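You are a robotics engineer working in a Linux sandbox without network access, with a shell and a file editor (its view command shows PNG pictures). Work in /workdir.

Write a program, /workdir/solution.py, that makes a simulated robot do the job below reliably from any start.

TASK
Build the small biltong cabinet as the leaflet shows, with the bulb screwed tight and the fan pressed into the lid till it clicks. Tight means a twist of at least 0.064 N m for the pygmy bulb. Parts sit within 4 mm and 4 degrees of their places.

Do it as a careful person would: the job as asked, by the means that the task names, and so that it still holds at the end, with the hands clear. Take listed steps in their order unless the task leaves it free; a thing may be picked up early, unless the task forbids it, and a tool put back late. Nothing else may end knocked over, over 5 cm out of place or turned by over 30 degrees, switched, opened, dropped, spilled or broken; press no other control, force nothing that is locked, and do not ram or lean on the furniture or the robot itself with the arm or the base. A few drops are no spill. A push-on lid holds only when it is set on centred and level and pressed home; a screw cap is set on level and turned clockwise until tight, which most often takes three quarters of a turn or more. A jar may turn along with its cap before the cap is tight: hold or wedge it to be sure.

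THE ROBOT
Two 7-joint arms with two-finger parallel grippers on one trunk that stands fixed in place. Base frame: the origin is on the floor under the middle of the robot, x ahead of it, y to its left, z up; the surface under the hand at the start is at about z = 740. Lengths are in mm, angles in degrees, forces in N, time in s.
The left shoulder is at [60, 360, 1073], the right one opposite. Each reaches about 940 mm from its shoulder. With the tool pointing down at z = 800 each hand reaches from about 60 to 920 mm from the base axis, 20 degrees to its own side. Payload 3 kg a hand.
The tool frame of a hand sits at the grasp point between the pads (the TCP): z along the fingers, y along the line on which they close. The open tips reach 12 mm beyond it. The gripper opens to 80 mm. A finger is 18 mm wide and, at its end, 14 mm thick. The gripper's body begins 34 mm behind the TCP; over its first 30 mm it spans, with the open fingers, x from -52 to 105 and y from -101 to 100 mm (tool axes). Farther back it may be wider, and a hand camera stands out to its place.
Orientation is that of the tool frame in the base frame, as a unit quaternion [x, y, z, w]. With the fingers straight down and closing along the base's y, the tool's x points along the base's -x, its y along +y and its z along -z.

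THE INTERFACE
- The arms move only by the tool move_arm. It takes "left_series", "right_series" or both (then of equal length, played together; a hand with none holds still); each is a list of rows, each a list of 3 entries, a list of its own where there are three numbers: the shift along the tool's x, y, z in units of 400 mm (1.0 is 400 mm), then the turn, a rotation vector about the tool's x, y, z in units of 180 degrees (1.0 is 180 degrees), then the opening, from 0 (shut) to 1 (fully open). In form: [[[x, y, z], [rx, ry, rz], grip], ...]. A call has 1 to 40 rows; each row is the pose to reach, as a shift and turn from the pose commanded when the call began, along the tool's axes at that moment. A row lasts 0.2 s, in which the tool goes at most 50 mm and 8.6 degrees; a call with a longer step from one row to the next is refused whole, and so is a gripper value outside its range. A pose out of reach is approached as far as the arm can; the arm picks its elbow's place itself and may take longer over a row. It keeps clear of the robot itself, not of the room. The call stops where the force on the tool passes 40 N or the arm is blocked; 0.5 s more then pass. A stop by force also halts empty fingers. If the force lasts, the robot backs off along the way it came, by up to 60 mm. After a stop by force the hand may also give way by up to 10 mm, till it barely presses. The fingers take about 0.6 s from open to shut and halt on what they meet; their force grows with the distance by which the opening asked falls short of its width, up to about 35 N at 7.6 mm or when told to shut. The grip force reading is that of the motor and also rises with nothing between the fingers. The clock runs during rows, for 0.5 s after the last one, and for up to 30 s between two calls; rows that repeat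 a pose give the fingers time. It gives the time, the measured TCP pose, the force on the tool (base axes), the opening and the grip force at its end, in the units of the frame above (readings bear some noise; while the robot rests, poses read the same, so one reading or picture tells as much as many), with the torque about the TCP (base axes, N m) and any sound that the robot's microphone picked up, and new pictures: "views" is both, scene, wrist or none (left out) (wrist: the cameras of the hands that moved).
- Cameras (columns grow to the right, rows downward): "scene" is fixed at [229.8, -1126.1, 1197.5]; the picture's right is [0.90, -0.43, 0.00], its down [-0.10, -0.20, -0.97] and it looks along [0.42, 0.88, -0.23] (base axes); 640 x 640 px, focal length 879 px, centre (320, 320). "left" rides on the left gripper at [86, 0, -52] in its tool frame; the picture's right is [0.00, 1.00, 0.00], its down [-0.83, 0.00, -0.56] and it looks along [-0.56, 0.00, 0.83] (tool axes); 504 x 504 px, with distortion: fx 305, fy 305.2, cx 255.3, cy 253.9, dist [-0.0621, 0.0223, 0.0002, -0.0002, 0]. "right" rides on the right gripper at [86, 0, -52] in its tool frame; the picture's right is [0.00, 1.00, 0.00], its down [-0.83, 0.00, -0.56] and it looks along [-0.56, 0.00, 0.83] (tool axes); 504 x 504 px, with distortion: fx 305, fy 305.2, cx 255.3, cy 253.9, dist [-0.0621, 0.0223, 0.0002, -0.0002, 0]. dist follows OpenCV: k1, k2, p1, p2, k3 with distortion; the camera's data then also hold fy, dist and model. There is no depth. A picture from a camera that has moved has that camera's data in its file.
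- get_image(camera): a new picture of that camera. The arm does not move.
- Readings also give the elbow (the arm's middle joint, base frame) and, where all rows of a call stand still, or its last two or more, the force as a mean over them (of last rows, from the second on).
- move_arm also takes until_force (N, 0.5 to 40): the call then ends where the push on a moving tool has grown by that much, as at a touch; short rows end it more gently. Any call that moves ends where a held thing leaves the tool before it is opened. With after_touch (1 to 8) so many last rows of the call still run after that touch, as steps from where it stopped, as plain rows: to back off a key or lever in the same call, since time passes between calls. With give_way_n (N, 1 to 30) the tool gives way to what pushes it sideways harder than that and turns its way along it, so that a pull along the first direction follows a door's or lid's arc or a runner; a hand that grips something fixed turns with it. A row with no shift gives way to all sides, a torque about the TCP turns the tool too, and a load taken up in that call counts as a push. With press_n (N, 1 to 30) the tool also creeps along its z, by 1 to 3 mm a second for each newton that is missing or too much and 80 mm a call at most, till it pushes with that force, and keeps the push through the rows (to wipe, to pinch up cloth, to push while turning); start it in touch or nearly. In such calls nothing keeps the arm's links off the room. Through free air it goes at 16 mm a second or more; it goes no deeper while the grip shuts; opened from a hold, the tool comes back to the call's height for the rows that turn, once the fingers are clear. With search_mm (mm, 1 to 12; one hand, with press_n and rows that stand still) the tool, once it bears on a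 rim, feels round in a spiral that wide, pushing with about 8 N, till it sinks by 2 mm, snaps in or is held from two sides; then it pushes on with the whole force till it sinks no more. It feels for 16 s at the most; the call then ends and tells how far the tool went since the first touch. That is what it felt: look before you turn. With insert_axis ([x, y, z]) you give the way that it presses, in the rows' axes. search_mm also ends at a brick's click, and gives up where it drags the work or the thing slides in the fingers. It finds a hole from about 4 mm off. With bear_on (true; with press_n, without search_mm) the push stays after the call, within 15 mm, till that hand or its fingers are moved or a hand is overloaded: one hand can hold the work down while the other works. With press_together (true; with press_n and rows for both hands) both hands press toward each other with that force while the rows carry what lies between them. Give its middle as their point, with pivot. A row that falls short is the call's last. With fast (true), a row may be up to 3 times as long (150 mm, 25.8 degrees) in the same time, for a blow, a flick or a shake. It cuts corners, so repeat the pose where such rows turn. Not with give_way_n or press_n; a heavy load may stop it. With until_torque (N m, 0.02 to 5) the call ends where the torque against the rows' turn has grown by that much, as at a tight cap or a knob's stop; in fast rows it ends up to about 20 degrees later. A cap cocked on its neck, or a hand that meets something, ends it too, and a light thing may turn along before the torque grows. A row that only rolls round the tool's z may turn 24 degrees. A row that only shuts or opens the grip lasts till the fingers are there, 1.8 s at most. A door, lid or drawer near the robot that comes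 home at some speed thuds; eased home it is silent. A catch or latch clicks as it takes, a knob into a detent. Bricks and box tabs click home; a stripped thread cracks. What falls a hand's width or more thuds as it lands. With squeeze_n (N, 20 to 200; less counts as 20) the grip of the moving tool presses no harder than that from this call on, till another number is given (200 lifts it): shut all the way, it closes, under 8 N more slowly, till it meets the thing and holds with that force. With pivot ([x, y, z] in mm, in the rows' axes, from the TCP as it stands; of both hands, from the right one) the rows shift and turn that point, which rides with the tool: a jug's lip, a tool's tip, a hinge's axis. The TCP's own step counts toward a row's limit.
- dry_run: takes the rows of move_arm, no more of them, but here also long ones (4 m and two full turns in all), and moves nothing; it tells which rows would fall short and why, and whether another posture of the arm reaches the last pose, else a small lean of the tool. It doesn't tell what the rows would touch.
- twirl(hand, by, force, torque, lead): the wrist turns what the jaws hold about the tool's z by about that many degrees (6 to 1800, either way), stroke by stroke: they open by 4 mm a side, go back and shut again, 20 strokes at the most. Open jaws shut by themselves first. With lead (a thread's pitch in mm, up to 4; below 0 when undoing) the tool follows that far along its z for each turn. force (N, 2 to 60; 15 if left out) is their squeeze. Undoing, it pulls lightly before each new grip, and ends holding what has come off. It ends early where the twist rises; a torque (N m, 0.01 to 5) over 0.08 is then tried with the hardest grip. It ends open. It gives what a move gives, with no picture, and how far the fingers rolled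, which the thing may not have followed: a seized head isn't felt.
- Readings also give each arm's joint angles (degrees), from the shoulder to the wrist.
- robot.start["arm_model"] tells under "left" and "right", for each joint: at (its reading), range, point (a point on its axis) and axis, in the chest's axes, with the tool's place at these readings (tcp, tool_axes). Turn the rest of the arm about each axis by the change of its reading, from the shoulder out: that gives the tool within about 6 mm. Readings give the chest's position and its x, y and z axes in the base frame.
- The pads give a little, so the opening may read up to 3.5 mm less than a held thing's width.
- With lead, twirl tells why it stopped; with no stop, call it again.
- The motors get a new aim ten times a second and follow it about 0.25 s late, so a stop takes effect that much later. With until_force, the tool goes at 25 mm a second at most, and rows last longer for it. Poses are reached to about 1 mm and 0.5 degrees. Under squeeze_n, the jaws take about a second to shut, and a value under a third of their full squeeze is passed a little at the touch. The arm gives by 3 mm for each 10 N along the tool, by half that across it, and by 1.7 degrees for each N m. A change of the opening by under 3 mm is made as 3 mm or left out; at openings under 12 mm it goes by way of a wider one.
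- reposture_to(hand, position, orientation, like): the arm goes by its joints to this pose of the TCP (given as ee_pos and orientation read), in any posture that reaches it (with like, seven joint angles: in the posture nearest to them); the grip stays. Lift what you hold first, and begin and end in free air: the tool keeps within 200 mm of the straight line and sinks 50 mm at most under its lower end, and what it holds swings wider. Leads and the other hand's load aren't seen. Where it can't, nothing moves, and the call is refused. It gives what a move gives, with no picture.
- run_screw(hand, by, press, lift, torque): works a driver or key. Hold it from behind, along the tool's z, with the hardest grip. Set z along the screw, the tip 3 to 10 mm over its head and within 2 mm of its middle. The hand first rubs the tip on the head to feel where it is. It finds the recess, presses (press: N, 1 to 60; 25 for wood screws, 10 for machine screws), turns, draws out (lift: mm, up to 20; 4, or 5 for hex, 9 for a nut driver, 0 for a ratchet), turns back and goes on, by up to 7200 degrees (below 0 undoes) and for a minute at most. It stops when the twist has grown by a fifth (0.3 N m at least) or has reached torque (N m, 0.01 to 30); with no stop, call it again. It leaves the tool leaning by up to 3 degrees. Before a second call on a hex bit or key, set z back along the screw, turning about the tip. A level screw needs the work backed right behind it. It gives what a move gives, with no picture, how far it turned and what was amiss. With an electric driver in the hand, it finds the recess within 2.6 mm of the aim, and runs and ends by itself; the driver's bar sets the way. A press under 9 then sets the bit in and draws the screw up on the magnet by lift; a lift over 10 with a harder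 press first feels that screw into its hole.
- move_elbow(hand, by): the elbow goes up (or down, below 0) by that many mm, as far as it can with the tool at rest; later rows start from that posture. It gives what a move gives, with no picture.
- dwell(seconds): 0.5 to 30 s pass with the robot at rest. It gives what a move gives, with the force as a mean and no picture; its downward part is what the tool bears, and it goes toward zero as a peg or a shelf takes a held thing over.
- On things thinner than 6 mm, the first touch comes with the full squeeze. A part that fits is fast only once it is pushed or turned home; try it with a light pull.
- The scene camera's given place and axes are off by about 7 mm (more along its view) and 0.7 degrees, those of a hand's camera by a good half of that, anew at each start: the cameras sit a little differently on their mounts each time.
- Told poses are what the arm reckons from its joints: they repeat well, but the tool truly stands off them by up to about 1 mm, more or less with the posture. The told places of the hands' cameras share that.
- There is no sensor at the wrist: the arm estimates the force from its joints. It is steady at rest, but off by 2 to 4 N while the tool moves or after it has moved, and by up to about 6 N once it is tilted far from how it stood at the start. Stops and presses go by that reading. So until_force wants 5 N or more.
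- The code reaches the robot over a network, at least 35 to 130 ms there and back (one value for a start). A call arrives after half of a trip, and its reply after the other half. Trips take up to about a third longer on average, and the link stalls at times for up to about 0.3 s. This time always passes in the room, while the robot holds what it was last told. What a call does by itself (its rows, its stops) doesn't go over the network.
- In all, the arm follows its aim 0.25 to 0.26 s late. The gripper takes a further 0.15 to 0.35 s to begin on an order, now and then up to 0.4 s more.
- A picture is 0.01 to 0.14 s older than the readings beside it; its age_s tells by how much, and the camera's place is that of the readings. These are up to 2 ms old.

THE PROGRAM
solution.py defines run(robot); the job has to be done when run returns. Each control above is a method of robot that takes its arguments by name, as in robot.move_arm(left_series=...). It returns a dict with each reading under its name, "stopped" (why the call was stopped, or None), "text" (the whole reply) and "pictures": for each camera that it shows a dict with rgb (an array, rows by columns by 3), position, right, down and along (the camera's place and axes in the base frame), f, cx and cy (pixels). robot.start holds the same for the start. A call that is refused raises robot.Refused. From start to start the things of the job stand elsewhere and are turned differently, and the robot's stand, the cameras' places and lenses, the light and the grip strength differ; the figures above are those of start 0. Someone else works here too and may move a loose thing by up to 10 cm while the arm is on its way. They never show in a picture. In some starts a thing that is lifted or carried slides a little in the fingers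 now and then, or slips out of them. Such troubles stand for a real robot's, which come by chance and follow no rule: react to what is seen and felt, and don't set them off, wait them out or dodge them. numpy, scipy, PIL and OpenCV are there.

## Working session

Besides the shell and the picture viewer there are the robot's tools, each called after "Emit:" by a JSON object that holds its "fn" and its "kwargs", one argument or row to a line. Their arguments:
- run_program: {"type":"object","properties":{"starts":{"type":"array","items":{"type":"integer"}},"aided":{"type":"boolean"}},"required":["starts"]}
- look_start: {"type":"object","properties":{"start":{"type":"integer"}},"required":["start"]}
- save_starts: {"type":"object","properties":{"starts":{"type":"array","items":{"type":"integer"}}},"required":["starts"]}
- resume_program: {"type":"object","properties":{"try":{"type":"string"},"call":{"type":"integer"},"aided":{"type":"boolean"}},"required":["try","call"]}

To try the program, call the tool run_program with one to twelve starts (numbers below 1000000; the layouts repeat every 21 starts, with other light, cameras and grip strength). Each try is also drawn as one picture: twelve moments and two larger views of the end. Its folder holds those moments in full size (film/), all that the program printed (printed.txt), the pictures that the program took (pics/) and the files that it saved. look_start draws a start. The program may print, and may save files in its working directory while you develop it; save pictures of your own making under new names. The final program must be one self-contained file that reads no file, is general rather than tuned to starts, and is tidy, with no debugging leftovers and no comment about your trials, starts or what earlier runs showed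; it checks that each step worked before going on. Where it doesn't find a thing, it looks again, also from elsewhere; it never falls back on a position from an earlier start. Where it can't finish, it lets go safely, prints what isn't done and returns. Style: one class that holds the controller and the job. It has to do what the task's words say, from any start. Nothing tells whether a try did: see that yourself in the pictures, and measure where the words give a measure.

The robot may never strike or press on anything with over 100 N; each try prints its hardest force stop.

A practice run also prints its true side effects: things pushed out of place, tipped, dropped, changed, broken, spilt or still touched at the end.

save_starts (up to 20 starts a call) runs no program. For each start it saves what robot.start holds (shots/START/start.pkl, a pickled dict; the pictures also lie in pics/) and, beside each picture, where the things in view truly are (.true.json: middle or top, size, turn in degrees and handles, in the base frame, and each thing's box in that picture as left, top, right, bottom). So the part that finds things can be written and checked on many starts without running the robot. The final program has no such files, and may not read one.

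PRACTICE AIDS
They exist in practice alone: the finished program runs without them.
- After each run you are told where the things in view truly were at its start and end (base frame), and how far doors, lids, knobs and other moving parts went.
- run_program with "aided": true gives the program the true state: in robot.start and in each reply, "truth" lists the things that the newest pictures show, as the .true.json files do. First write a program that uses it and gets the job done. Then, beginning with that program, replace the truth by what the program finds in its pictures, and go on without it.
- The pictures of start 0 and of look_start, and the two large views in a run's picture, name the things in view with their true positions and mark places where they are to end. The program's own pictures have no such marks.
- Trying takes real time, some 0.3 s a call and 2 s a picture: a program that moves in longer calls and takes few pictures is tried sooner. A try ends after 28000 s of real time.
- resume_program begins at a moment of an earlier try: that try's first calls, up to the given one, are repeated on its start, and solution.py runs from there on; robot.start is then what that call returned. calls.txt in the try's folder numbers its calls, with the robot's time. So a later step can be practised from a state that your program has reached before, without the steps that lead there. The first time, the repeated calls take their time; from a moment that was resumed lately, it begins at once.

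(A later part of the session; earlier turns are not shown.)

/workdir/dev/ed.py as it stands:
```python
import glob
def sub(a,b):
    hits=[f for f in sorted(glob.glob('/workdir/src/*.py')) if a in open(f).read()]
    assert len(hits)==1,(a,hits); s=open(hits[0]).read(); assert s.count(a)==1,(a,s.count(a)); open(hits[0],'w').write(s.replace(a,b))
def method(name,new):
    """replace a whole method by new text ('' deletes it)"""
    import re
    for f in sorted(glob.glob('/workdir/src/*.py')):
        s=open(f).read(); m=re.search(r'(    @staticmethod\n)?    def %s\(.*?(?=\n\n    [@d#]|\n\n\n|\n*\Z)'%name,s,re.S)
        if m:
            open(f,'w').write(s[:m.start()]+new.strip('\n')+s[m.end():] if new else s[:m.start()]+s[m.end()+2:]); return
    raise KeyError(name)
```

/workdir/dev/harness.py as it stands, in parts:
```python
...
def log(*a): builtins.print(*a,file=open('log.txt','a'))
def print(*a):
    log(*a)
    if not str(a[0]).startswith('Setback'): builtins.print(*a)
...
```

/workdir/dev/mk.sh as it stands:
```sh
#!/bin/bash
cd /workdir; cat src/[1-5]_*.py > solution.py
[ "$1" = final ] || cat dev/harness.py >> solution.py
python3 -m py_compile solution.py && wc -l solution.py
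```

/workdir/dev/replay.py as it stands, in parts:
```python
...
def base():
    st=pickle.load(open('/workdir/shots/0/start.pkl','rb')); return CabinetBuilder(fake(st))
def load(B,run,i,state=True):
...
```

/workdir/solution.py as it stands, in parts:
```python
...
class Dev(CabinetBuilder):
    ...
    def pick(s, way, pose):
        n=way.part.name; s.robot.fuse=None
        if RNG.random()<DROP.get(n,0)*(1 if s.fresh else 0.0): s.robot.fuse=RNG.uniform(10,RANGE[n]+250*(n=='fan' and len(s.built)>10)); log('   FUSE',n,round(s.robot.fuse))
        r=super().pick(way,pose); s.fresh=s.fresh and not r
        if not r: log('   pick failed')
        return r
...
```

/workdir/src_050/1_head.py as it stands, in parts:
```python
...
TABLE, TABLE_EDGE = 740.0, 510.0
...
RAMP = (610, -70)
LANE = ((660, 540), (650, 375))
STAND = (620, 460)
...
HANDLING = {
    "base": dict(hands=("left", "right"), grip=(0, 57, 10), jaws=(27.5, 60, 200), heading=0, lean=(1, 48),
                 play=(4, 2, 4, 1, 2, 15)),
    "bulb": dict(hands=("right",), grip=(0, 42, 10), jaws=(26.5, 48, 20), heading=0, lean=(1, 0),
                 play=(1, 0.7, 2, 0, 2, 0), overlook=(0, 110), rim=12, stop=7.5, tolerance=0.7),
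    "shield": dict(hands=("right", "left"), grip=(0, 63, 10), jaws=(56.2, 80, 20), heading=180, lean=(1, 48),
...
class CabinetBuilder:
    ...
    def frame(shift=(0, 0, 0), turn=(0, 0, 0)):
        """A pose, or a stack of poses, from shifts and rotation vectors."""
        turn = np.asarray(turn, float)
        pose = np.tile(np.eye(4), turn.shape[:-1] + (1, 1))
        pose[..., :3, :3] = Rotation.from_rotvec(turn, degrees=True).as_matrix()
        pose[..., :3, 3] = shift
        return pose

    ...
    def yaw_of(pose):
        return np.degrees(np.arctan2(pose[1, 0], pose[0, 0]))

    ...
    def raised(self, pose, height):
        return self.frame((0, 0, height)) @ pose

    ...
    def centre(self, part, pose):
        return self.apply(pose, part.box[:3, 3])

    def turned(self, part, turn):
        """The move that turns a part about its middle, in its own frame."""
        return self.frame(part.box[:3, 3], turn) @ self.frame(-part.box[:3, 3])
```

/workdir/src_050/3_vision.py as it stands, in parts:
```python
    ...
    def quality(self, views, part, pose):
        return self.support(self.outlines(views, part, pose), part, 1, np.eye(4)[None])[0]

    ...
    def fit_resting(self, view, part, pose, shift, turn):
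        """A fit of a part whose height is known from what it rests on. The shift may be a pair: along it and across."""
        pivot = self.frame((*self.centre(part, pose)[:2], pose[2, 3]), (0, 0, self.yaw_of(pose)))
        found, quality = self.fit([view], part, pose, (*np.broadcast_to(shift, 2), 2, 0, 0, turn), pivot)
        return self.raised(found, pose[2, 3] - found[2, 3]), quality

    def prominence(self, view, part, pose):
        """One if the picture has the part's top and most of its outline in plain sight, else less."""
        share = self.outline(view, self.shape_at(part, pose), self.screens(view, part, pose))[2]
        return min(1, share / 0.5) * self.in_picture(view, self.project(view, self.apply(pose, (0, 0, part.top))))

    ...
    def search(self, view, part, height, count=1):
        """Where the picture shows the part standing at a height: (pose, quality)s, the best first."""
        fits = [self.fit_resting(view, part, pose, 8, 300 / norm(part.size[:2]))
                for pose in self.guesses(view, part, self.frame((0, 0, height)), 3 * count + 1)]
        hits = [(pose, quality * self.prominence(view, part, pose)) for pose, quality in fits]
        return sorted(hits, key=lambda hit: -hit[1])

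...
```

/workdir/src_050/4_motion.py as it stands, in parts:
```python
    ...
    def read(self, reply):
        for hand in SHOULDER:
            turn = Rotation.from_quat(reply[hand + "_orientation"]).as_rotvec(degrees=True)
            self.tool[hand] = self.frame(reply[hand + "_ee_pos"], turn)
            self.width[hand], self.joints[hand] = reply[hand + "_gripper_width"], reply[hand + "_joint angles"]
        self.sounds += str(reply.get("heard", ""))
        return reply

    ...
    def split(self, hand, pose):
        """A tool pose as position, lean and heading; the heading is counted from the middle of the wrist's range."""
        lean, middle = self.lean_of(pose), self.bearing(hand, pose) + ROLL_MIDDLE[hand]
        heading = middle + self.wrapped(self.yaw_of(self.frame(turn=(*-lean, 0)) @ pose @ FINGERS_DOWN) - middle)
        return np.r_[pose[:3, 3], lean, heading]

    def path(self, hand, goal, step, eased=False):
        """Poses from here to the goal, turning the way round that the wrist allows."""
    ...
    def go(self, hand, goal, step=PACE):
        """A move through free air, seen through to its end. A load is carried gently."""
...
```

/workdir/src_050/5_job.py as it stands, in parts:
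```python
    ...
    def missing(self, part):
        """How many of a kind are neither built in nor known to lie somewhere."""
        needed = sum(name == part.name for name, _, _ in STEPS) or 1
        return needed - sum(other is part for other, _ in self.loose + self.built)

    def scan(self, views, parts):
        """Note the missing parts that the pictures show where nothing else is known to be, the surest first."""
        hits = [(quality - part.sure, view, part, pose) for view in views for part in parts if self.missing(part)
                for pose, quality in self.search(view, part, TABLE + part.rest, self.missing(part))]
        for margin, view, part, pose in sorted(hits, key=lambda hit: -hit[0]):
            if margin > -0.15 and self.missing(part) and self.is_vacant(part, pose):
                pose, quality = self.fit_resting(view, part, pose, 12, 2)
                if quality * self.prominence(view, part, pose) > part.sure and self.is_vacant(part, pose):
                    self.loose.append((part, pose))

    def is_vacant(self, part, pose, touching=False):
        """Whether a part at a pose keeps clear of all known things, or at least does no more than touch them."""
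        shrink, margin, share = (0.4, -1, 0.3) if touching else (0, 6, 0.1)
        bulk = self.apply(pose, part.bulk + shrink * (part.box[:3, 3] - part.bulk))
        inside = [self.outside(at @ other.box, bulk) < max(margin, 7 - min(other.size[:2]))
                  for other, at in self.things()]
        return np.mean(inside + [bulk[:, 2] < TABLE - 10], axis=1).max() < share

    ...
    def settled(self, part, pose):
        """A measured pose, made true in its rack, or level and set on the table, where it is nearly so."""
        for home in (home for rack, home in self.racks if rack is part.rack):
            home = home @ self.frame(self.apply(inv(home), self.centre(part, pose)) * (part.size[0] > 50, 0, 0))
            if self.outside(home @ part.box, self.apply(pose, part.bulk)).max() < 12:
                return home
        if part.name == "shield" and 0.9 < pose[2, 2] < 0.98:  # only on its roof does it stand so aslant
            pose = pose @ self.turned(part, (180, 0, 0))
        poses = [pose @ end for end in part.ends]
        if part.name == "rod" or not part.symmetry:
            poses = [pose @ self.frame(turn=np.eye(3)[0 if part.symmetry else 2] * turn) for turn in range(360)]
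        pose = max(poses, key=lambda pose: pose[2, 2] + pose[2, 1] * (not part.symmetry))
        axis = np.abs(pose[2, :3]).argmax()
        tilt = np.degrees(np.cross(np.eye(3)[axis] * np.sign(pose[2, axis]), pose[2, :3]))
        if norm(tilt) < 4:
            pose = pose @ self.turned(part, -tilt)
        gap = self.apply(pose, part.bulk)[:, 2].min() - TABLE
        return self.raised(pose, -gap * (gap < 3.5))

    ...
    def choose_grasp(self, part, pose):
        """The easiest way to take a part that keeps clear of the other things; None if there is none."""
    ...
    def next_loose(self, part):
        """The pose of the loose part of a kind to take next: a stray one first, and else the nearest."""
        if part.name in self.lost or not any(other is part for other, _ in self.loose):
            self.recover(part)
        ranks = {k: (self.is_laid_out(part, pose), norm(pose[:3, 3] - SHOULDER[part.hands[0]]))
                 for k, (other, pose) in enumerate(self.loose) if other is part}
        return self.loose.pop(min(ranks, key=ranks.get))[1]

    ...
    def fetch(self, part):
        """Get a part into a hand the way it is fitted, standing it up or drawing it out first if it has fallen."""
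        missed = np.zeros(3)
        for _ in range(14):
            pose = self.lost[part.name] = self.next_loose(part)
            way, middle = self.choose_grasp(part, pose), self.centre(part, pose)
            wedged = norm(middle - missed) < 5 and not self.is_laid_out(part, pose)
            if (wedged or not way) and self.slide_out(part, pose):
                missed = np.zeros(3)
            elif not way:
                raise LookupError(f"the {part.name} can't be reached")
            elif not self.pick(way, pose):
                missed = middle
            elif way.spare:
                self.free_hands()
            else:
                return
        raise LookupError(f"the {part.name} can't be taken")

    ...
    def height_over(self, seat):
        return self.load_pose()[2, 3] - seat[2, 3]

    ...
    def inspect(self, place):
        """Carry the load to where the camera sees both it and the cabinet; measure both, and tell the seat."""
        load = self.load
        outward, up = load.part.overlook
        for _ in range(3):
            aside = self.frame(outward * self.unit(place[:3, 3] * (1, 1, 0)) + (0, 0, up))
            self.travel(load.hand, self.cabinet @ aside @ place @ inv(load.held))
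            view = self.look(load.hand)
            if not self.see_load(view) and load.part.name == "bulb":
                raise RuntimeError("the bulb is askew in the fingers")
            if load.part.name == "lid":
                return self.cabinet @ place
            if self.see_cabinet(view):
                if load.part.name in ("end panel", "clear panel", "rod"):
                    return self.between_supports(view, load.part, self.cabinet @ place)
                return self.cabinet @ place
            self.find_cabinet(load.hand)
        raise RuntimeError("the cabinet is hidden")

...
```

View /tmp/m.png

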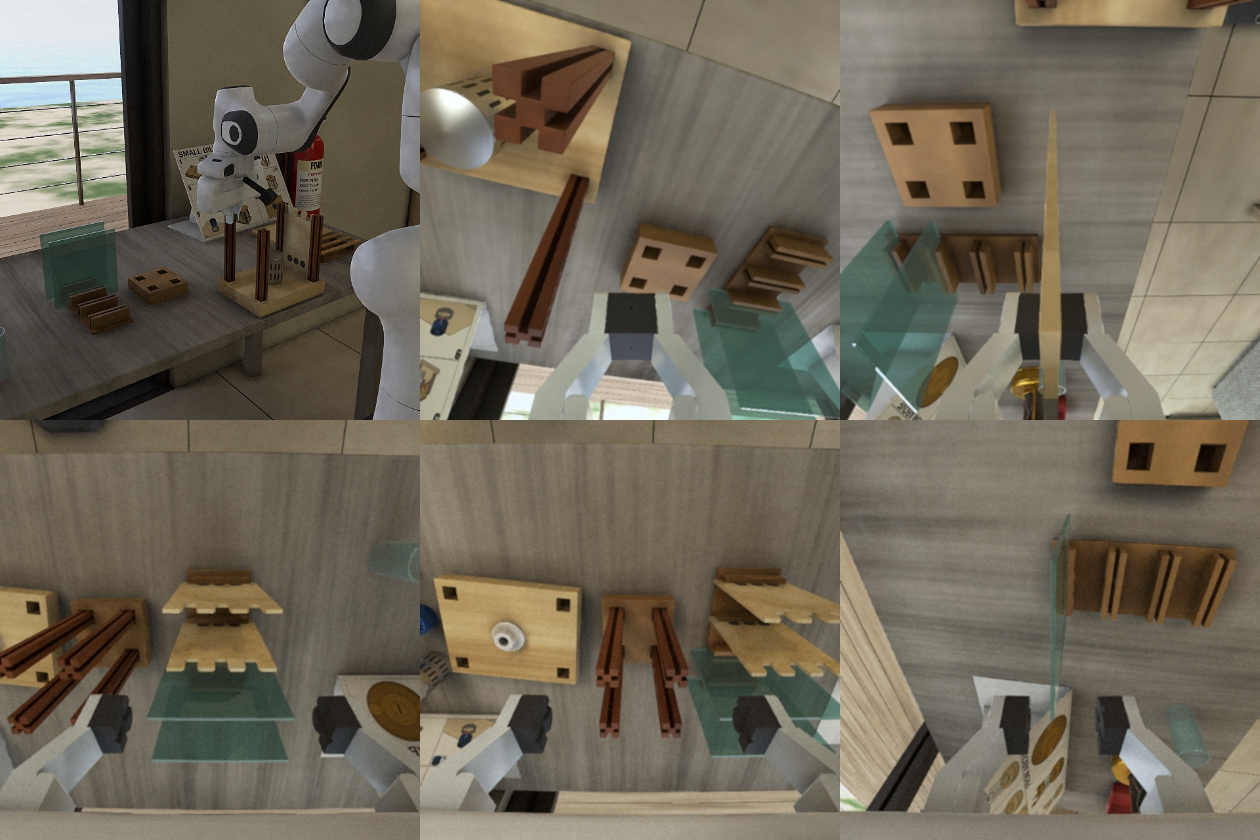

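```bash
cd /workdir/dev && cat > r4.py <<'E'
from replay import *
import os
B=base(); p=B.parts['clear panel']
P=B.frame((867,555,748),(0,2,0))@B.frame(turn=(0,0,90)); print('tilt after levelling',np.degrees(np.arccos(B.settled(p,P)[2,2])))
for run in ['050_start118','050_start117','050_start119']:
    B=base(); V=[load(B,run,i) for i in range(1,6)]; B.loose=[]; p=B.parts['clear panel']
    print(run)
    for v in V[:3]:
        print('  ',v.id,[(tuple(P[:2,3].round().astype(int).tolist()),round(B.yaw_of(P))%180,round(float(q),2),[round(float(B.quality([w],p,P)),2) for w in V[:3]]) for P,q in B.search(v,p,748,2)[:4] if q>0.2])
E
python3 r4.py
```

```text
tilt after levelling 3.9995938681840286
050_start118
   1 [((809, 554), 90, 0.75, [0.69, 0.48, 0.0]), ((869, 554), 90, 0.69, [0.5, 0.6, 0.0]), ((808, 583), 90, 0.55, [0.55, 0.21, 0.0]), ((867, 583), 90, 0.47, [0.46, 0.19, 0.0])]
   2 [((938, 507), 24, 0.75, [0.35, 0.77, 0.0]), ((862, 552), 96, 0.51, [0.3, 0.53, 0.0]), ((832, 544), 116, 0.46, [0.14, 0.49, 0.0]), ((874, 519), 32, 0.33, [0.21, 0.33, 0.0])]
   3 []
050_start117
   1 [((810, 556), 90, 0.77, [0.76, 0.5, 0.0]), ((870, 556), 91, 0.73, [0.69, 0.63, 0.0]), ((809, 585), 90, 0.54, [0.54, 0.21, 0.0]), ((869, 586), 91, 0.48, [0.49, 0.19, 0.0])]
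   2 [((940, 511), 25, 0.58, [0.25, 0.6, 0.0]), ((869, 555), 90, 0.56, [0.68, 0.6, 0.0]), ((899, 527), 29, 0.37, [0.11, 0.37, 0.0]), ((874, 522), 33, 0.34, [0.15, 0.35, 0.0])]
   3 [((881, 134), 95, 0.21, [0.0, 0.01, 0.18])]
050_start119
   1 [((870, 555), 90, 0.78, [0.77, 0.59, 0.0]), ((810, 555), 90, 0.74, [0.75, 0.45, 0.0]), ((870, 584), 90, 0.51, [0.51, 0.26, 0.0]), ((810, 582), 90, 0.5, [0.49, 0.05, 0.0])]
   2 [((868, 554), 90, 0.62, [0.67, 0.64, 0.0]), ((810, 556), 91, 0.54, [0.73, 0.49, 0.0]), ((940, 510), 25, 0.49, [0.23, 0.49, 0.0]), ((835, 551), 72, 0.39, [0.14, 0.42, 0.0])]
   3 []
```

```bash
cd /workdir/dev && nproc && cat > e3.py <<'E'
from ed import *
sub("pose = pose @ self.turned(part, -tilt)","pose = pose @ self.turned(part, tilt)")
method('scan','''    def scan(self, views, parts):
        """Note the missing parts that the pictures show where nothing else is known to be, the surest first."""
        hits = []
        for view, part in product(views, filter(self.missing, parts)):
            for pose, quality in self.search(view, part, TABLE + part.rest, self.missing(part)):
                if quality > part.sure - 0.15:
                    second = max((self.quality([other], part, pose) for other in views if other is not view), default=0)
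                    hits.append((quality + 0.8 * second - part.sure, view, part, pose))
        for _, view, part, pose in sorted(hits, key=lambda hit: -hit[0]):
            if self.missing(part) and self.is_vacant(part, pose):
                pose, quality = self.fit_resting(view, part, pose, 12, 2)
                if quality * self.prominence(view, part, pose) > part.sure and self.is_vacant(part, pose):
                    self.loose.append((part, pose))
''')
sub('''            pose = self.lost[part.name] = self.next_loose(part)
            way, middle = self.choose_grasp(part, pose), self.centre(part, pose)
''','''            confirmed = part.name in self.lost
            pose = self.lost[part.name] = self.next_loose(part)
            way, middle = self.choose_grasp(part, pose), self.centre(part, pose)
            if not way and not confirmed:
                continue
''')
sub('''        outward, up = load.part.overlook
        for _ in range(3):
''','''        outward, up = load.part.overlook
        if "panel" in load.part.name:  # it rises where it is, well away from the table's edge
            climb = max(0, up - self.height_over(self.cabinet @ place))
            self.go(load.hand, self.raised(self.tool[load.hand], climb))
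        for _ in range(3):
''')
sub("LANE = ((660, 540), (650, 375))","LANE = ((660, 540), (660, 375))")
E
python3 e3.py; cat > r5.py <<'E'
from replay import *
import os,re
from multiprocessing import Pool
cv2.setNumThreads(1)
def one(d):
    run=os.path.basename(d); B=base(); V=[load(B,run,i) for i in range(1,6)]; B.loose=[]; t=time.time()
    B.scan(V,[B.parts[n] for n in HANDLING])
    line=[l for l in open(d+'/log.txt') if 'v5 scan' in l][0]
    old=[(n.strip(),np.array([float(x),float(y)])) for n,x,y in re.findall(r'([a-z ]+)\((-?\d+),(-?\d+),',line.split('scan:')[1])]
    new=[(p.name,P[:2,3]) for p,P in B.loose]
    f=lambda A,C:[(n,p.round().astype(int).tolist()) for n,p in A if not any(m==n and norm(p-q)<9 for m,q in C)]
    return run[-3:],len(old),len(new),round(time.time()-t),'only old',f(old,new),'only new',f(new,old)
D=[d for d in sorted(glob.glob('/workdir/runs/04[369]_start*')+glob.glob('/workdir/runs/050_start*')) if os.path.exists(d+'/v005.pkl') and 'v5 scan' in open(d+'/log.txt').read()]
with Pool(os.cpu_count()) as P:
    for r in P.imap(one,D):
        if r[5] or r[7] or r[2]!=16: print(*r,flush=True)
print('done',len(D))
E
OMP_NUM_THREADS=1 OPENBLAS_NUM_THREADS=1 timeout 570 python3 r5.py
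```

```text
2
t84 16 16 52 only old [('post', [804, 353])] only new [('post', [795, 355])]
100 16 16 56 only old [('post', [794, 415])] only new [('post', [794, 353])]
101 16 16 56 only old [('rod', [728, -161])] only new [('rod', [730, -150])]
t96 16 16 55 only old [('rod', [730, -158]), ('post', [792, 355])] only new [('rod', [731, -148]), ('post', [802, 358])]
t98 16 16 54 only old [('post', [805, 413]), ('post', [793, 353])] only new [('post', [794, 363]), ('post', [792, 414])]
```

```bash
cd /workdir/dev && python3 - <<'E'
s=open('r5.py').read()
s=s.replace("f(new,old)\n","f(new,old),[p.round().astype(int).tolist() for n,p in new if n=='post']\n")
s=s.replace("with Pool","D=D[::-1][:24]+[d for d in D if d.endswith('t100')]\nwith Pool")
open('r5.py','w').write(s)
E
OMP_NUM_THREADS=1 OPENBLAS_NUM_THREADS=1 python3 r5.py > /tmp/r5.txt 2>&1; cat /tmp/r5.txt
```

```text
Still running in the background as job /tmp/bash_jobs.1000/cf0d119dd884 (pid 7832).
```

```bash
cat /tmp/r5.txt; cd /workdir; grep -h "see_loose post" runs/050_start*/log.txt | awk '{print $4}' | sort | head -8 | xargs; grep -c "pick failed" runs/050_start*/log.txt | xargs -n6 | sed 's|runs/050_start||g; s|/log.txt||g'
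```

```text
129 16 16 52 only old [('post', [803, 415])] only new [('post', [791, 416])] [[737, 354], [736, 418], [798, 355], [791, 416]]
127 16 16 51 only old [('rod', [731, -160])] only new [('rod', [729, -150])] [[737, 353], [738, 416], [793, 354], [793, 415]]
123 16 16 53 only old [('post', [807, 342])] only new [('post', [792, 353])] [[736, 352], [737, 416], [792, 353], [792, 414]]
120 16 16 54 only old [('post', [822, 396])] only new [('post', [804, 414])] [[736, 352], [738, 416], [800, 352], [804, 414]]
118 16 16 53 only old [('clear panel', [938, 507])] only new [('clear panel', [869, 554])] [[737, 352], [737, 416], [799, 353], [792, 414]]
108 16 16 49 only old [('rod', [726, -159]), ('post', [792, 354])] only new [('rod', [729, -150]), ('post', [802, 352])] [[737, 352], [736, 416], [802, 352], [792, 415]]
107 16 16 48 only old [('post', [795, 353])] only new [('post', [796, 415])] [[739, 352], [739, 416], [825, 395], [796, 415]]
100 16 16 47 only old [('post', [794, 415])] only new [('post', [794, 353])] [[737, 352], [739, 416], [824, 393], [794, 353]]
done 25
q0.29 q0.59 q0.59 q0.61 q0.62 q0.62 q0.62 q0.62
117:3 118:14 119:1 120:1 121:0 122:0
123:1 124:2 126:2 127:0 128:1 129:0
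```

```bash
cd /workdir && cat dev/mkrig.sh && cat dev/drops.py && (cd dev && python3 smoke.py q 0 2>&1 | tail -2) && dev/mkrig.sh "{'end panel':0.7,'clear panel':0.7}" 11 && sed -i "s/RNG.uniform(10,RANGE\[n\]+250\*(n=='fan' and len(s.built)>10))/RNG.uniform(*{'end panel':(260,560),'clear panel':(340,640)}[n])/" solution.py && grep -c "(260,560)" solution.py && grep -n "^DROP" solution.py
```

```text
#!/bin/bash
# usage: mkrig.sh "{'post':0.5}" upto
cd /workdir; dev/mk.sh; echo "DROP=$1; UPTO=${2:-99}" >> solution.py
import sys,glob,re
for d in sorted(glob.glob(f'/workdir/runs/{sys.argv[1]}_start*')):
    L=open(d+'/log.txt').read().split('\n'); print('##',d.split('/')[-1],[l for l in L if l][-1][:70])
    steps='\n'.join(L).split('\n== ')
    for st in steps:
        if not re.search('Setback|Stopped, as (?!END)|Error|SQUARE|pick failed',st): continue
        out=[]
        for l in st.split('\n'):
            l=re.sub(r'\s+',' ',l).replace('[ ','[').replace('. ',' ').replace('.]',']')
            if m:=re.match(r' FUSE \D+(\d+)',l): out.append('f'+m[1])
            elif m:=re.match(r' FELL .*bottom (\d+)\S* (.*) scene',l): out.append('FELL z%s %s'%(m[1],re.sub(r'\.0|[ \[\]]','',m[2])))
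            elif m:=re.match(r' v(\d+) confirm (\S+) q (.*) (True|False)',l): out.append(f'v{m[1]}c{m[2]}{max(map(float,m[3].split())):.2f}{m[4][0]}')
            elif m:=re.match(r' grasp \D+ (l|r)\w+ \[(.*?)\] cost (\d+).*?(REGRIP|$)',l):
                a=[float(x) for x in m[2].split()]; out.append(f"G{m[1]}{(a[3]**2+a[4]**2)**.5:.0f}/c{m[3]}{'R' if m[4] else ''}")
            elif m:=re.match(r' lower_to \D+ (\S+) tool \[(.*)\]',l):
                a=[float(x) for x in m[2].split()]; out.append(f"put{m[1]}{(a[3]**2+a[4]**2)**.5:.0f}")
            elif 'slid' in l and '->' in l: out.append('drag')
            elif 'no grasp' in l: out.append('nograsp')
            elif 'pick failed' in l or 'SQUARE' in l: out.append(l.strip()[:20])
            elif l.startswith('Setback') and 'slipped' not in l: out.append('!'+l[9:60])
            elif 'STOP' in l and 'left the tool' not in l: out.append('STOP'+l.split('STOP')[1][:50])
            elif 'STOP' in l and 'rig' not in l: out.append('REALSLIP')
            elif 'Error' in l: out.append(l[:150])
        print('  ',st.split('\n')[0].split('real=')[1].split(' J ')[0].split(' ',1)[1].replace('install ',''),':',' '.join(out)[:int(sys.argv[2]) if len(sys.argv)>2 else 420])
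The cabinet is built.
0 397 3326 84 over 2 roll 138 7s base:l-9/0/c0 fan:r29/0/c0 shield:r205/42/c27 rod:r90/0/c76 rod:r90/0/c73 lid:r195/21/c11 fan:r20/0/c0
1844 solution.py
1
1706:DROP={}; UPTO=99; TMAX=3000; RNG=np.random.default_rng()
1845:DROP={'end panel':0.7,'clear panel':0.7}; UPTO=11
```

Emit:
{"fn": "run_program", "kwargs": {
  "starts": [130,131,132,133,134,135,136,137]
}}

```text
start 130: the program ran to its end; ended at 1673 s after 767 calls; force stops 1, the hardest at 44 N; side effects: none; picture: runs/051_start130/film.png
truly, at the start (base frame, mm): cabinet base middle [764.0, 183.0, 768.0], turned -87.0 degrees; grooved post middle [738.0, 417.0, 843.0], turned -90.0 degrees; grooved post middle [738.0, 353.0, 843.0], turned -90.0 degrees; grooved post middle [802.0, 417.0, 843.0], turned -90.0 degrees; grooved post middle [802.0, 353.0, 843.0], turned -90.0 degrees; clear wide panel middle [810.0, 555.0, 832.0], turned -90.0 degrees; notched end panel middle [690.0, 555.0, 832.0], turned -90.0 degrees; clear wide panel middle [870.0, 555.0, 832.0], turned -90.0 degrees; notched end panel middle [750.0, 555.0, 832.0], turned -90.0 degrees; hanging rod middle [660.0, -150.0, 764.0], turned -90.0 degrees; hanging rod middle [694.0, -150.0, 764.0], turned -90.0 degrees; hanging rod middle [730.0, -150.0, 764.0], turned -90.0 degrees; slotted drip shield middle [885.0, 15.0, 778.0], turned -86.0 degrees; cabinet lid middle [856.0, -172.0, 756.0], turned -87.0 degrees; pygmy bulb middle [670.0, 15.0, 771.0], turned -90.0 degrees; blue fan middle [737.0, 28.0, 756.0], turned -88.0 degrees
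truly, at the end (base frame, mm): cabinet base middle [598.0, 159.0, 768.0], turned -91.0 degrees; grooved post middle [657.0, 73.0, 847.0], turned -90.0 degrees; grooved post middle [536.0, 75.0, 847.0], turned -91.0 degrees; grooved post middle [660.0, 243.0, 847.0], turned -91.0 degrees; grooved post middle [540.0, 245.0, 847.0], turned -91.0 degrees; clear wide panel middle [810.0, 555.0, 832.0], turned -90.0 degrees; notched end panel middle [595.0, 74.0, 859.0], turned 179.0 degrees; clear wide panel middle [870.0, 555.0, 832.0], turned -90.0 degrees; notched end panel middle [547.0, 499.0, 742.0], turned 120.0 degrees; hanging rod middle [660.0, -150.0, 764.0], turned -90.0 degrees; hanging rod middle [694.0, -150.0, 764.0], turned -90.0 degrees; hanging rod middle [730.0, -150.0, 764.0], turned -90.0 degrees; slotted drip shield middle [598.0, 158.0, 813.0], turned -27.0 degrees; cabinet lid middle [856.0, -172.0, 756.0], turned -87.0 degrees; blue fan middle [560.0, -151.0, 756.0], turned -97.0 degrees; clear lamp glass middle [650.0, 810.0, 785.0], turned -90.0 degrees
Stopped, as the hand doesn't get there. Not done: end panel, clear panel, clear panel, rod, rod, rod, lid, fan.

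start 131: the program ran to its end; ended at 1283 s after 547 calls; force stops 0; side effects: bb window0 on the floor; picture: runs/051_start131/film.png
truly, at the start (base frame, mm): cabinet base middle [821.0, 187.0, 768.0], turned -102.0 degrees; grooved post middle [738.0, 417.0, 843.0], turned -90.0 degrees; grooved post middle [738.0, 353.0, 843.0], turned -90.0 degrees; grooved post middle [802.0, 417.0, 843.0], turned -90.0 degrees; grooved post middle [802.0, 353.0, 843.0], turned -90.0 degrees; clear wide panel middle [810.0, 555.0, 832.0], turned -90.0 degrees; notched end panel middle [690.0, 555.0, 832.0], turned -90.0 degrees; clear wide panel middle [870.0, 555.0, 832.0], turned -90.0 degrees; notched end panel middle [750.0, 555.0, 832.0], turned -90.0 degrees; hanging rod middle [660.0, -150.0, 764.0], turned -90.0 degrees; hanging rod middle [694.0, -150.0, 764.0], turned -90.0 degrees; hanging rod middle [730.0, -150.0, 764.0], turned -90.0 degrees; slotted drip shield middle [844.0, 19.0, 778.0], turned -84.0 degrees; cabinet lid middle [863.0, -152.0, 756.0], turned -77.0 degrees; pygmy bulb middle [670.0, 15.0, 771.0], turned -90.0 degrees; blue fan middle [747.0, 11.0, 756.0], turned -83.0 degrees
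truly, at the end (base frame, mm): cabinet base middle [599.0, 161.0, 768.0], turned -91.0 degrees; grooved post middle [658.0, 75.0, 847.0], turned -91.0 degrees; grooved post middle [538.0, 77.0, 847.0], turned -91.0 degrees; grooved post middle [661.0, 245.0, 847.0], turned -91.0 degrees; grooved post middle [541.0, 247.0, 847.0], turned -91.0 degrees; notched end panel middle [597.0, 77.0, 859.0], turned -1.0 degrees; clear wide panel middle [870.0, 555.0, 832.0], turned -90.0 degrees; notched end panel middle [600.0, 246.0, 859.0], turned -1.0 degrees; hanging rod middle [660.0, -150.0, 764.0], turned -90.0 degrees; hanging rod middle [694.0, -150.0, 764.0], turned -90.0 degrees; hanging rod middle [730.0, -150.0, 764.0], turned -90.0 degrees; slotted drip shield middle [600.0, 161.0, 813.0], turned -95.0 degrees; cabinet lid middle [863.0, -152.0, 756.0], turned -77.0 degrees; blue fan middle [559.0, -150.0, 756.0], turned -75.0 degrees; clear lamp glass middle [650.0, 810.0, 785.0], turned -90.0 degrees
Stopped, as no clear panel is to be seen. Not done: clear panel, clear panel, rod, rod, rod, lid, fan.

start 132: the program ran to its end; ended at 1375 s after 620 calls; force stops 0; side effects: bb side1 on the floor; picture: runs/051_start132/film.png
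truly, at the start (base frame, mm): cabinet base middle [794.0, 180.0, 768.0], turned -97.0 degrees; grooved post middle [738.0, 417.0, 843.0], turned -90.0 degrees; grooved post middle [738.0, 353.0, 843.0], turned -90.0 degrees; grooved post middle [802.0, 417.0, 843.0], turned -90.0 degrees; grooved post middle [802.0, 353.0, 843.0], turned -90.0 degrees; clear wide panel middle [810.0, 555.0, 832.0], turned -90.0 degrees; notched end panel middle [690.0, 555.0, 832.0], turned -90.0 degrees; clear wide panel middle [870.0, 555.0, 832.0], turned -90.0 degrees; notched end panel middle [750.0, 555.0, 832.0], turned -90.0 degrees; hanging rod middle [660.0, -150.0, 764.0], turned -90.0 degrees; hanging rod middle [694.0, -150.0, 764.0], turned -90.0 degrees; hanging rod middle [730.0, -150.0, 764.0], turned -90.0 degrees; slotted drip shield middle [873.0, -29.0, 778.0], turned -75.0 degrees; cabinet lid middle [856.0, -198.0, 756.0], turned -92.0 degrees; pygmy bulb middle [670.0, 15.0, 771.0], turned -90.0 degrees; blue fan middle [789.0, -23.0, 756.0], turned -102.0 degrees
truly, at the end (base frame, mm): cabinet base middle [597.0, 159.0, 768.0], turned -90.0 degrees; grooved post middle [657.0, 75.0, 847.0], turned -90.0 degrees; grooved post middle [537.0, 74.0, 847.0], turned -90.0 degrees; grooved post middle [657.0, 244.0, 847.0], turned -90.0 degrees; grooved post middle [537.0, 244.0, 847.0], turned -90.0 degrees; clear wide panel middle [810.0, 555.0, 832.0], turned -90.0 degrees; notched end panel middle [597.0, 75.0, 859.0], turned -180.0 degrees; clear wide panel middle [870.0, 555.0, 832.0], turned -90.0 degrees; notched end panel middle [212.0, 308.0, 2.0], turned -158.0 degrees; hanging rod middle [660.0, -150.0, 764.0], turned -90.0 degrees; hanging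 rod middle [694.0, -150.0, 764.0], turned -90.0 degrees; hanging rod middle [730.0, -150.0, 764.0], turned -90.0 degrees; slotted drip shield middle [597.0, 159.0, 813.0], turned -75.0 degrees; cabinet lid middle [856.0, -198.0, 756.0], turned -92.0 degrees; blue fan middle [561.0, -149.0, 756.0], turned -90.0 degrees
Stopped, as no end panel is to be seen. Not done: end panel, clear panel, clear panel, rod, rod, rod, lid, fan.

start 133: the program ran to its end; ended at 2163 s after 948 calls; force stops 1, the hardest at 40 N; side effects: none; picture: runs/051_start133/film.png
truly, at the start (base frame, mm): cabinet base middle [812.0, 190.0, 768.0], turned -77.0 degrees; grooved post middle [738.0, 417.0, 843.0], turned -90.0 degrees; grooved post middle [738.0, 353.0, 843.0], turned -90.0 degrees; grooved post middle [802.0, 417.0, 843.0], turned -90.0 degrees; grooved post middle [802.0, 353.0, 843.0], turned -90.0 degrees; clear wide panel middle [810.0, 555.0, 832.0], turned -90.0 degrees; notched end panel middle [690.0, 555.0, 832.0], turned -90.0 degrees; clear wide panel middle [870.0, 555.0, 832.0], turned -90.0 degrees; notched end panel middle [750.0, 555.0, 832.0], turned -90.0 degrees; hanging rod middle [660.0, -150.0, 764.0], turned -90.0 degrees; hanging rod middle [694.0, -150.0, 764.0], turned -90.0 degrees; hanging rod middle [730.0, -150.0, 764.0], turned -90.0 degrees; slotted drip shield middle [860.0, -17.0, 778.0], turned -98.0 degrees; cabinet lid middle [876.0, -179.0, 756.0], turned -90.0 degrees; pygmy bulb middle [670.0, 15.0, 771.0], turned -90.0 degrees; blue fan middle [645.0, 109.0, 756.0], turned -68.0 degrees
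truly, at the end (base frame, mm): cabinet base middle [601.0, 157.0, 768.0], turned -90.0 degrees; grooved post middle [660.0, 72.0, 847.0], turned -90.0 degrees; grooved post middle [540.0, 72.0, 847.0], turned -90.0 degrees; grooved post middle [541.0, 242.0, 847.0], turned -90.0 degrees; grooved post middle [661.0, 242.0, 847.0], turned -90.0 degrees; clear wide panel middle [541.0, 156.0, 859.0], turned 89.0 degrees; notched end panel middle [599.0, 72.0, 859.0], turned 0.0 degrees; clear wide panel middle [661.0, 157.0, 859.0], turned 89.0 degrees; notched end panel middle [600.0, 242.0, 859.0], turned -180.0 degrees; hanging rod middle [660.0, -150.0, 764.0], turned -90.0 degrees; hanging rod middle [694.0, -150.0, 764.0], turned -90.0 degrees; hanging rod middle [730.0, -150.0, 764.0], turned -90.0 degrees; slotted drip shield middle [601.0, 157.0, 813.0], turned -78.0 degrees; cabinet lid middle [876.0, -179.0, 756.0], turned -90.0 degrees; blue fan middle [560.0, -150.0, 756.0], turned -108.0 degrees
Stopped, as END OF TEST. Not done: rod, rod, rod, lid, fan.

start 134: the program ran to its end; ended at 1637 s after 720 calls; force stops 0; side effects: none; picture: runs/051_start134/film.png
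truly, at the start (base frame, mm): cabinet base middle [768.0, 183.0, 768.0], turned -80.0 degrees; grooved post middle [738.0, 417.0, 843.0], turned -90.0 degrees; grooved post middle [738.0, 353.0, 843.0], turned -90.0 degrees; grooved post middle [802.0, 417.0, 843.0], turned -90.0 degrees; grooved post middle [802.0, 353.0, 843.0], turned -90.0 degrees; clear wide panel middle [810.0, 555.0, 832.0], turned -90.0 degrees; notched end panel middle [690.0, 555.0, 832.0], turned -90.0 degrees; clear wide panel middle [870.0, 555.0, 832.0], turned -90.0 degrees; notched end panel middle [750.0, 555.0, 832.0], turned -90.0 degrees; hanging rod middle [660.0, -150.0, 764.0], turned -90.0 degrees; hanging rod middle [694.0, -150.0, 764.0], turned -90.0 degrees; hanging rod middle [730.0, -150.0, 764.0], turned -90.0 degrees; slotted drip shield middle [868.0, 5.0, 778.0], turned -112.0 degrees; cabinet lid middle [860.0, -155.0, 756.0], turned -90.0 degrees; pygmy bulb middle [670.0, 15.0, 771.0], turned -90.0 degrees; blue fan middle [772.0, 9.0, 756.0], turned -83.0 degrees
truly, at the end (base frame, mm): cabinet base middle [599.0, 161.0, 768.0], turned -91.0 degrees; grooved post middle [657.0, 75.0, 847.0], turned -91.0 degrees; grooved post middle [537.0, 77.0, 847.0], turned -92.0 degrees; grooved post middle [540.0, 247.0, 847.0], turned -91.0 degrees; grooved post middle [660.0, 245.0, 847.0], turned -91.0 degrees; clear wide panel middle [538.0, 163.0, 859.0], turned -91.0 degrees; notched end panel middle [598.0, 75.0, 859.0], turned 179.0 degrees; clear wide panel middle [659.0, 160.0, 859.0], turned 89.0 degrees; notched end panel middle [599.0, 246.0, 859.0], turned -1.0 degrees; hanging rod middle [660.0, -150.0, 764.0], turned -90.0 degrees; hanging rod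 middle [694.0, -150.0, 764.0], turned -90.0 degrees; hanging rod middle [730.0, -150.0, 764.0], turned -90.0 degrees; slotted drip shield middle [599.0, 161.0, 813.0], turned -64.0 degrees; cabinet lid middle [860.0, -155.0, 756.0], turned -90.0 degrees; blue fan middle [559.0, -149.0, 756.0], turned -84.0 degrees; clear lamp glass middle [650.0, 810.0, 785.0], turned -90.0 degrees
Stopped, as END OF TEST. Not done: rod, rod, rod, lid, fan.

start 135: the program ran to its end; ended at 1331 s after 547 calls; force stops 0; side effects: bb side1 on the floor; picture: runs/051_start135/film.png
truly, at the start (base frame, mm): cabinet base middle [734.0, 173.0, 768.0], turned -93.0 degrees; grooved post middle [738.0, 417.0, 843.0], turned -90.0 degrees; grooved post middle [738.0, 353.0, 843.0], turned -90.0 degrees; grooved post middle [802.0, 417.0, 843.0], turned -90.0 degrees; grooved post middle [802.0, 353.0, 843.0], turned -90.0 degrees; clear wide panel middle [810.0, 555.0, 832.0], turned -90.0 degrees; notched end panel middle [690.0, 555.0, 832.0], turned -90.0 degrees; clear wide panel middle [870.0, 555.0, 832.0], turned -90.0 degrees; notched end panel middle [750.0, 555.0, 832.0], turned -90.0 degrees; hanging rod middle [660.0, -150.0, 764.0], turned -90.0 degrees; hanging rod middle [694.0, -150.0, 764.0], turned -90.0 degrees; hanging rod middle [730.0, -150.0, 764.0], turned -90.0 degrees; slotted drip shield middle [885.0, -17.0, 778.0], turned -73.0 degrees; cabinet lid middle [867.0, -204.0, 756.0], turned -89.0 degrees; pygmy bulb middle [670.0, 15.0, 771.0], turned -90.0 degrees; blue fan middle [790.0, 21.0, 756.0], turned -83.0 degrees
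truly, at the end (base frame, mm): cabinet base middle [598.0, 157.0, 768.0], turned -91.0 degrees; grooved post middle [657.0, 72.0, 847.0], turned -90.0 degrees; grooved post middle [537.0, 73.0, 847.0], turned -91.0 degrees; grooved post middle [659.0, 241.0, 847.0], turned -91.0 degrees; grooved post middle [539.0, 243.0, 847.0], turned -90.0 degrees; clear wide panel middle [810.0, 555.0, 832.0], turned -90.0 degrees; notched end panel middle [597.0, 72.0, 859.0], turned 0.0 degrees; clear wide panel middle [870.0, 555.0, 832.0], turned -90.0 degrees; notched end panel middle [166.0, 199.0, 40.0], turned -88.0 degrees; hanging rod middle [660.0, -150.0, 764.0], turned -90.0 degrees; hanging rod middle [694.0, -150.0, 764.0], turned -90.0 degrees; hanging rod middle [730.0, -150.0, 764.0], turned -90.0 degrees; slotted drip shield middle [598.0, 157.0, 813.0], turned -83.0 degrees; cabinet lid middle [867.0, -204.0, 756.0], turned -89.0 degrees; blue fan middle [561.0, -150.0, 756.0], turned 100.0 degrees; clear lamp glass middle [650.0, 810.0, 785.0], turned -90.0 degrees
Stopped, as no end panel is to be seen. Not done: end panel, clear panel, clear panel, rod, rod, rod, lid, fan.

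start 136: the program ran to its end; ended at 838 s after 388 calls; force stops 0; side effects: none; picture: runs/051_start136/film.png
truly, at the start (base frame, mm): cabinet base middle [807.0, 194.0, 768.0], turned -67.0 degrees; grooved post middle [738.0, 417.0, 843.0], turned -90.0 degrees; grooved post middle [738.0, 353.0, 843.0], turned -90.0 degrees; grooved post middle [802.0, 417.0, 843.0], turned -90.0 degrees; grooved post middle [802.0, 353.0, 843.0], turned -90.0 degrees; clear wide panel middle [810.0, 555.0, 832.0], turned -90.0 degrees; notched end panel middle [690.0, 555.0, 832.0], turned -90.0 degrees; clear wide panel middle [870.0, 555.0, 832.0], turned -90.0 degrees; notched end panel middle [750.0, 555.0, 832.0], turned -90.0 degrees; hanging rod middle [660.0, -150.0, 764.0], turned -90.0 degrees; hanging rod middle [694.0, -150.0, 764.0], turned -90.0 degrees; hanging rod middle [730.0, -150.0, 764.0], turned -90.0 degrees; slotted drip shield middle [882.0, 6.0, 778.0], turned -118.0 degrees; cabinet lid middle [852.0, -184.0, 756.0], turned -95.0 degrees; pygmy bulb middle [670.0, 15.0, 771.0], turned -90.0 degrees; blue fan middle [782.0, -12.0, 756.0], turned -105.0 degrees
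truly, at the end (base frame, mm): cabinet base middle [597.0, 160.0, 768.0], turned -90.0 degrees; grooved post middle [738.0, 417.0, 843.0], turned -90.0 degrees; grooved post middle [738.0, 353.0, 843.0], turned -90.0 degrees; grooved post middle [802.0, 417.0, 843.0], turned -90.0 degrees; grooved post middle [802.0, 353.0, 843.0], turned -90.0 degrees; clear wide panel middle [810.0, 555.0, 832.0], turned -90.0 degrees; notched end panel middle [690.0, 555.0, 832.0], turned -90.0 degrees; clear wide panel middle [870.0, 555.0, 832.0], turned -90.0 degrees; notched end panel middle [750.0, 555.0, 832.0], turned -90.0 degrees; hanging rod middle [660.0, -150.0, 764.0], turned -90.0 degrees; hanging rod middle [694.0, -150.0, 764.0], turned -90.0 degrees; hanging rod middle [730.0, -150.0, 764.0], turned -90.0 degrees; slotted drip shield middle [563.0, -30.0, 778.0], turned -161.0 degrees; cabinet lid middle [852.0, -184.0, 756.0], turned -95.0 degrees; pygmy bulb middle [597.0, 160.0, 811.0], turned -129.0 degrees; blue fan middle [558.0, -151.0, 756.0], turned -115.0 degrees
Stopped, as there is no room for the shield. Not done: shield, post, post, post, post, end panel, end panel, clear panel, clear panel, rod, rod, rod, lid, fan.

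start 137: the program ran to its end; ended at 1815 s after 814 calls; force stops 0; side effects: none; picture: runs/051_start137/film.png
truly, at the start (base frame, mm): cabinet base middle [755.0, 180.0, 768.0], turned -83.0 degrees; grooved post middle [738.0, 417.0, 843.0], turned -90.0 degrees; grooved post middle [738.0, 353.0, 843.0], turned -90.0 degrees; grooved post middle [802.0, 417.0, 843.0], turned -90.0 degrees; grooved post middle [802.0, 353.0, 843.0], turned -90.0 degrees; clear wide panel middle [810.0, 555.0, 832.0], turned -90.0 degrees; notched end panel middle [690.0, 555.0, 832.0], turned -90.0 degrees; clear wide panel middle [870.0, 555.0, 832.0], turned -90.0 degrees; notched end panel middle [750.0, 555.0, 832.0], turned -90.0 degrees; hanging rod middle [660.0, -150.0, 764.0], turned -90.0 degrees; hanging rod middle [694.0, -150.0, 764.0], turned -90.0 degrees; hanging rod middle [730.0, -150.0, 764.0], turned -90.0 degrees; slotted drip shield middle [855.0, 15.0, 778.0], turned -90.0 degrees; cabinet lid middle [874.0, -147.0, 756.0], turned -80.0 degrees; pygmy bulb middle [670.0, 15.0, 771.0], turned -90.0 degrees; blue fan middle [745.0, 20.0, 756.0], turned -85.0 degrees
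truly, at the end (base frame, mm): cabinet base middle [598.0, 159.0, 768.0], turned -90.0 degrees; grooved post middle [657.0, 74.0, 847.0], turned -91.0 degrees; grooved post middle [537.0, 75.0, 847.0], turned -90.0 degrees; grooved post middle [538.0, 244.0, 847.0], turned -90.0 degrees; grooved post middle [658.0, 244.0, 847.0], turned -90.0 degrees; clear wide panel middle [538.0, 160.0, 859.0], turned 90.0 degrees; notched end panel middle [597.0, 74.0, 859.0], turned 180.0 degrees; clear wide panel middle [657.0, 160.0, 859.0], turned 90.0 degrees; notched end panel middle [597.0, 244.0, 859.0], turned -180.0 degrees; hanging rod middle [660.0, -150.0, 764.0], turned -90.0 degrees; hanging rod middle [694.0, -150.0, 764.0], turned -90.0 degrees; hanging rod middle [730.0, -150.0, 764.0], turned -90.0 degrees; slotted drip shield middle [597.0, 160.0, 813.0], turned -111.0 degrees; cabinet lid middle [874.0, -147.0, 756.0], turned -80.0 degrees; blue fan middle [560.0, -150.0, 756.0], turned -85.0 degrees
Stopped, as END OF TEST. Not done: rod, rod, rod, lid, fan.
```

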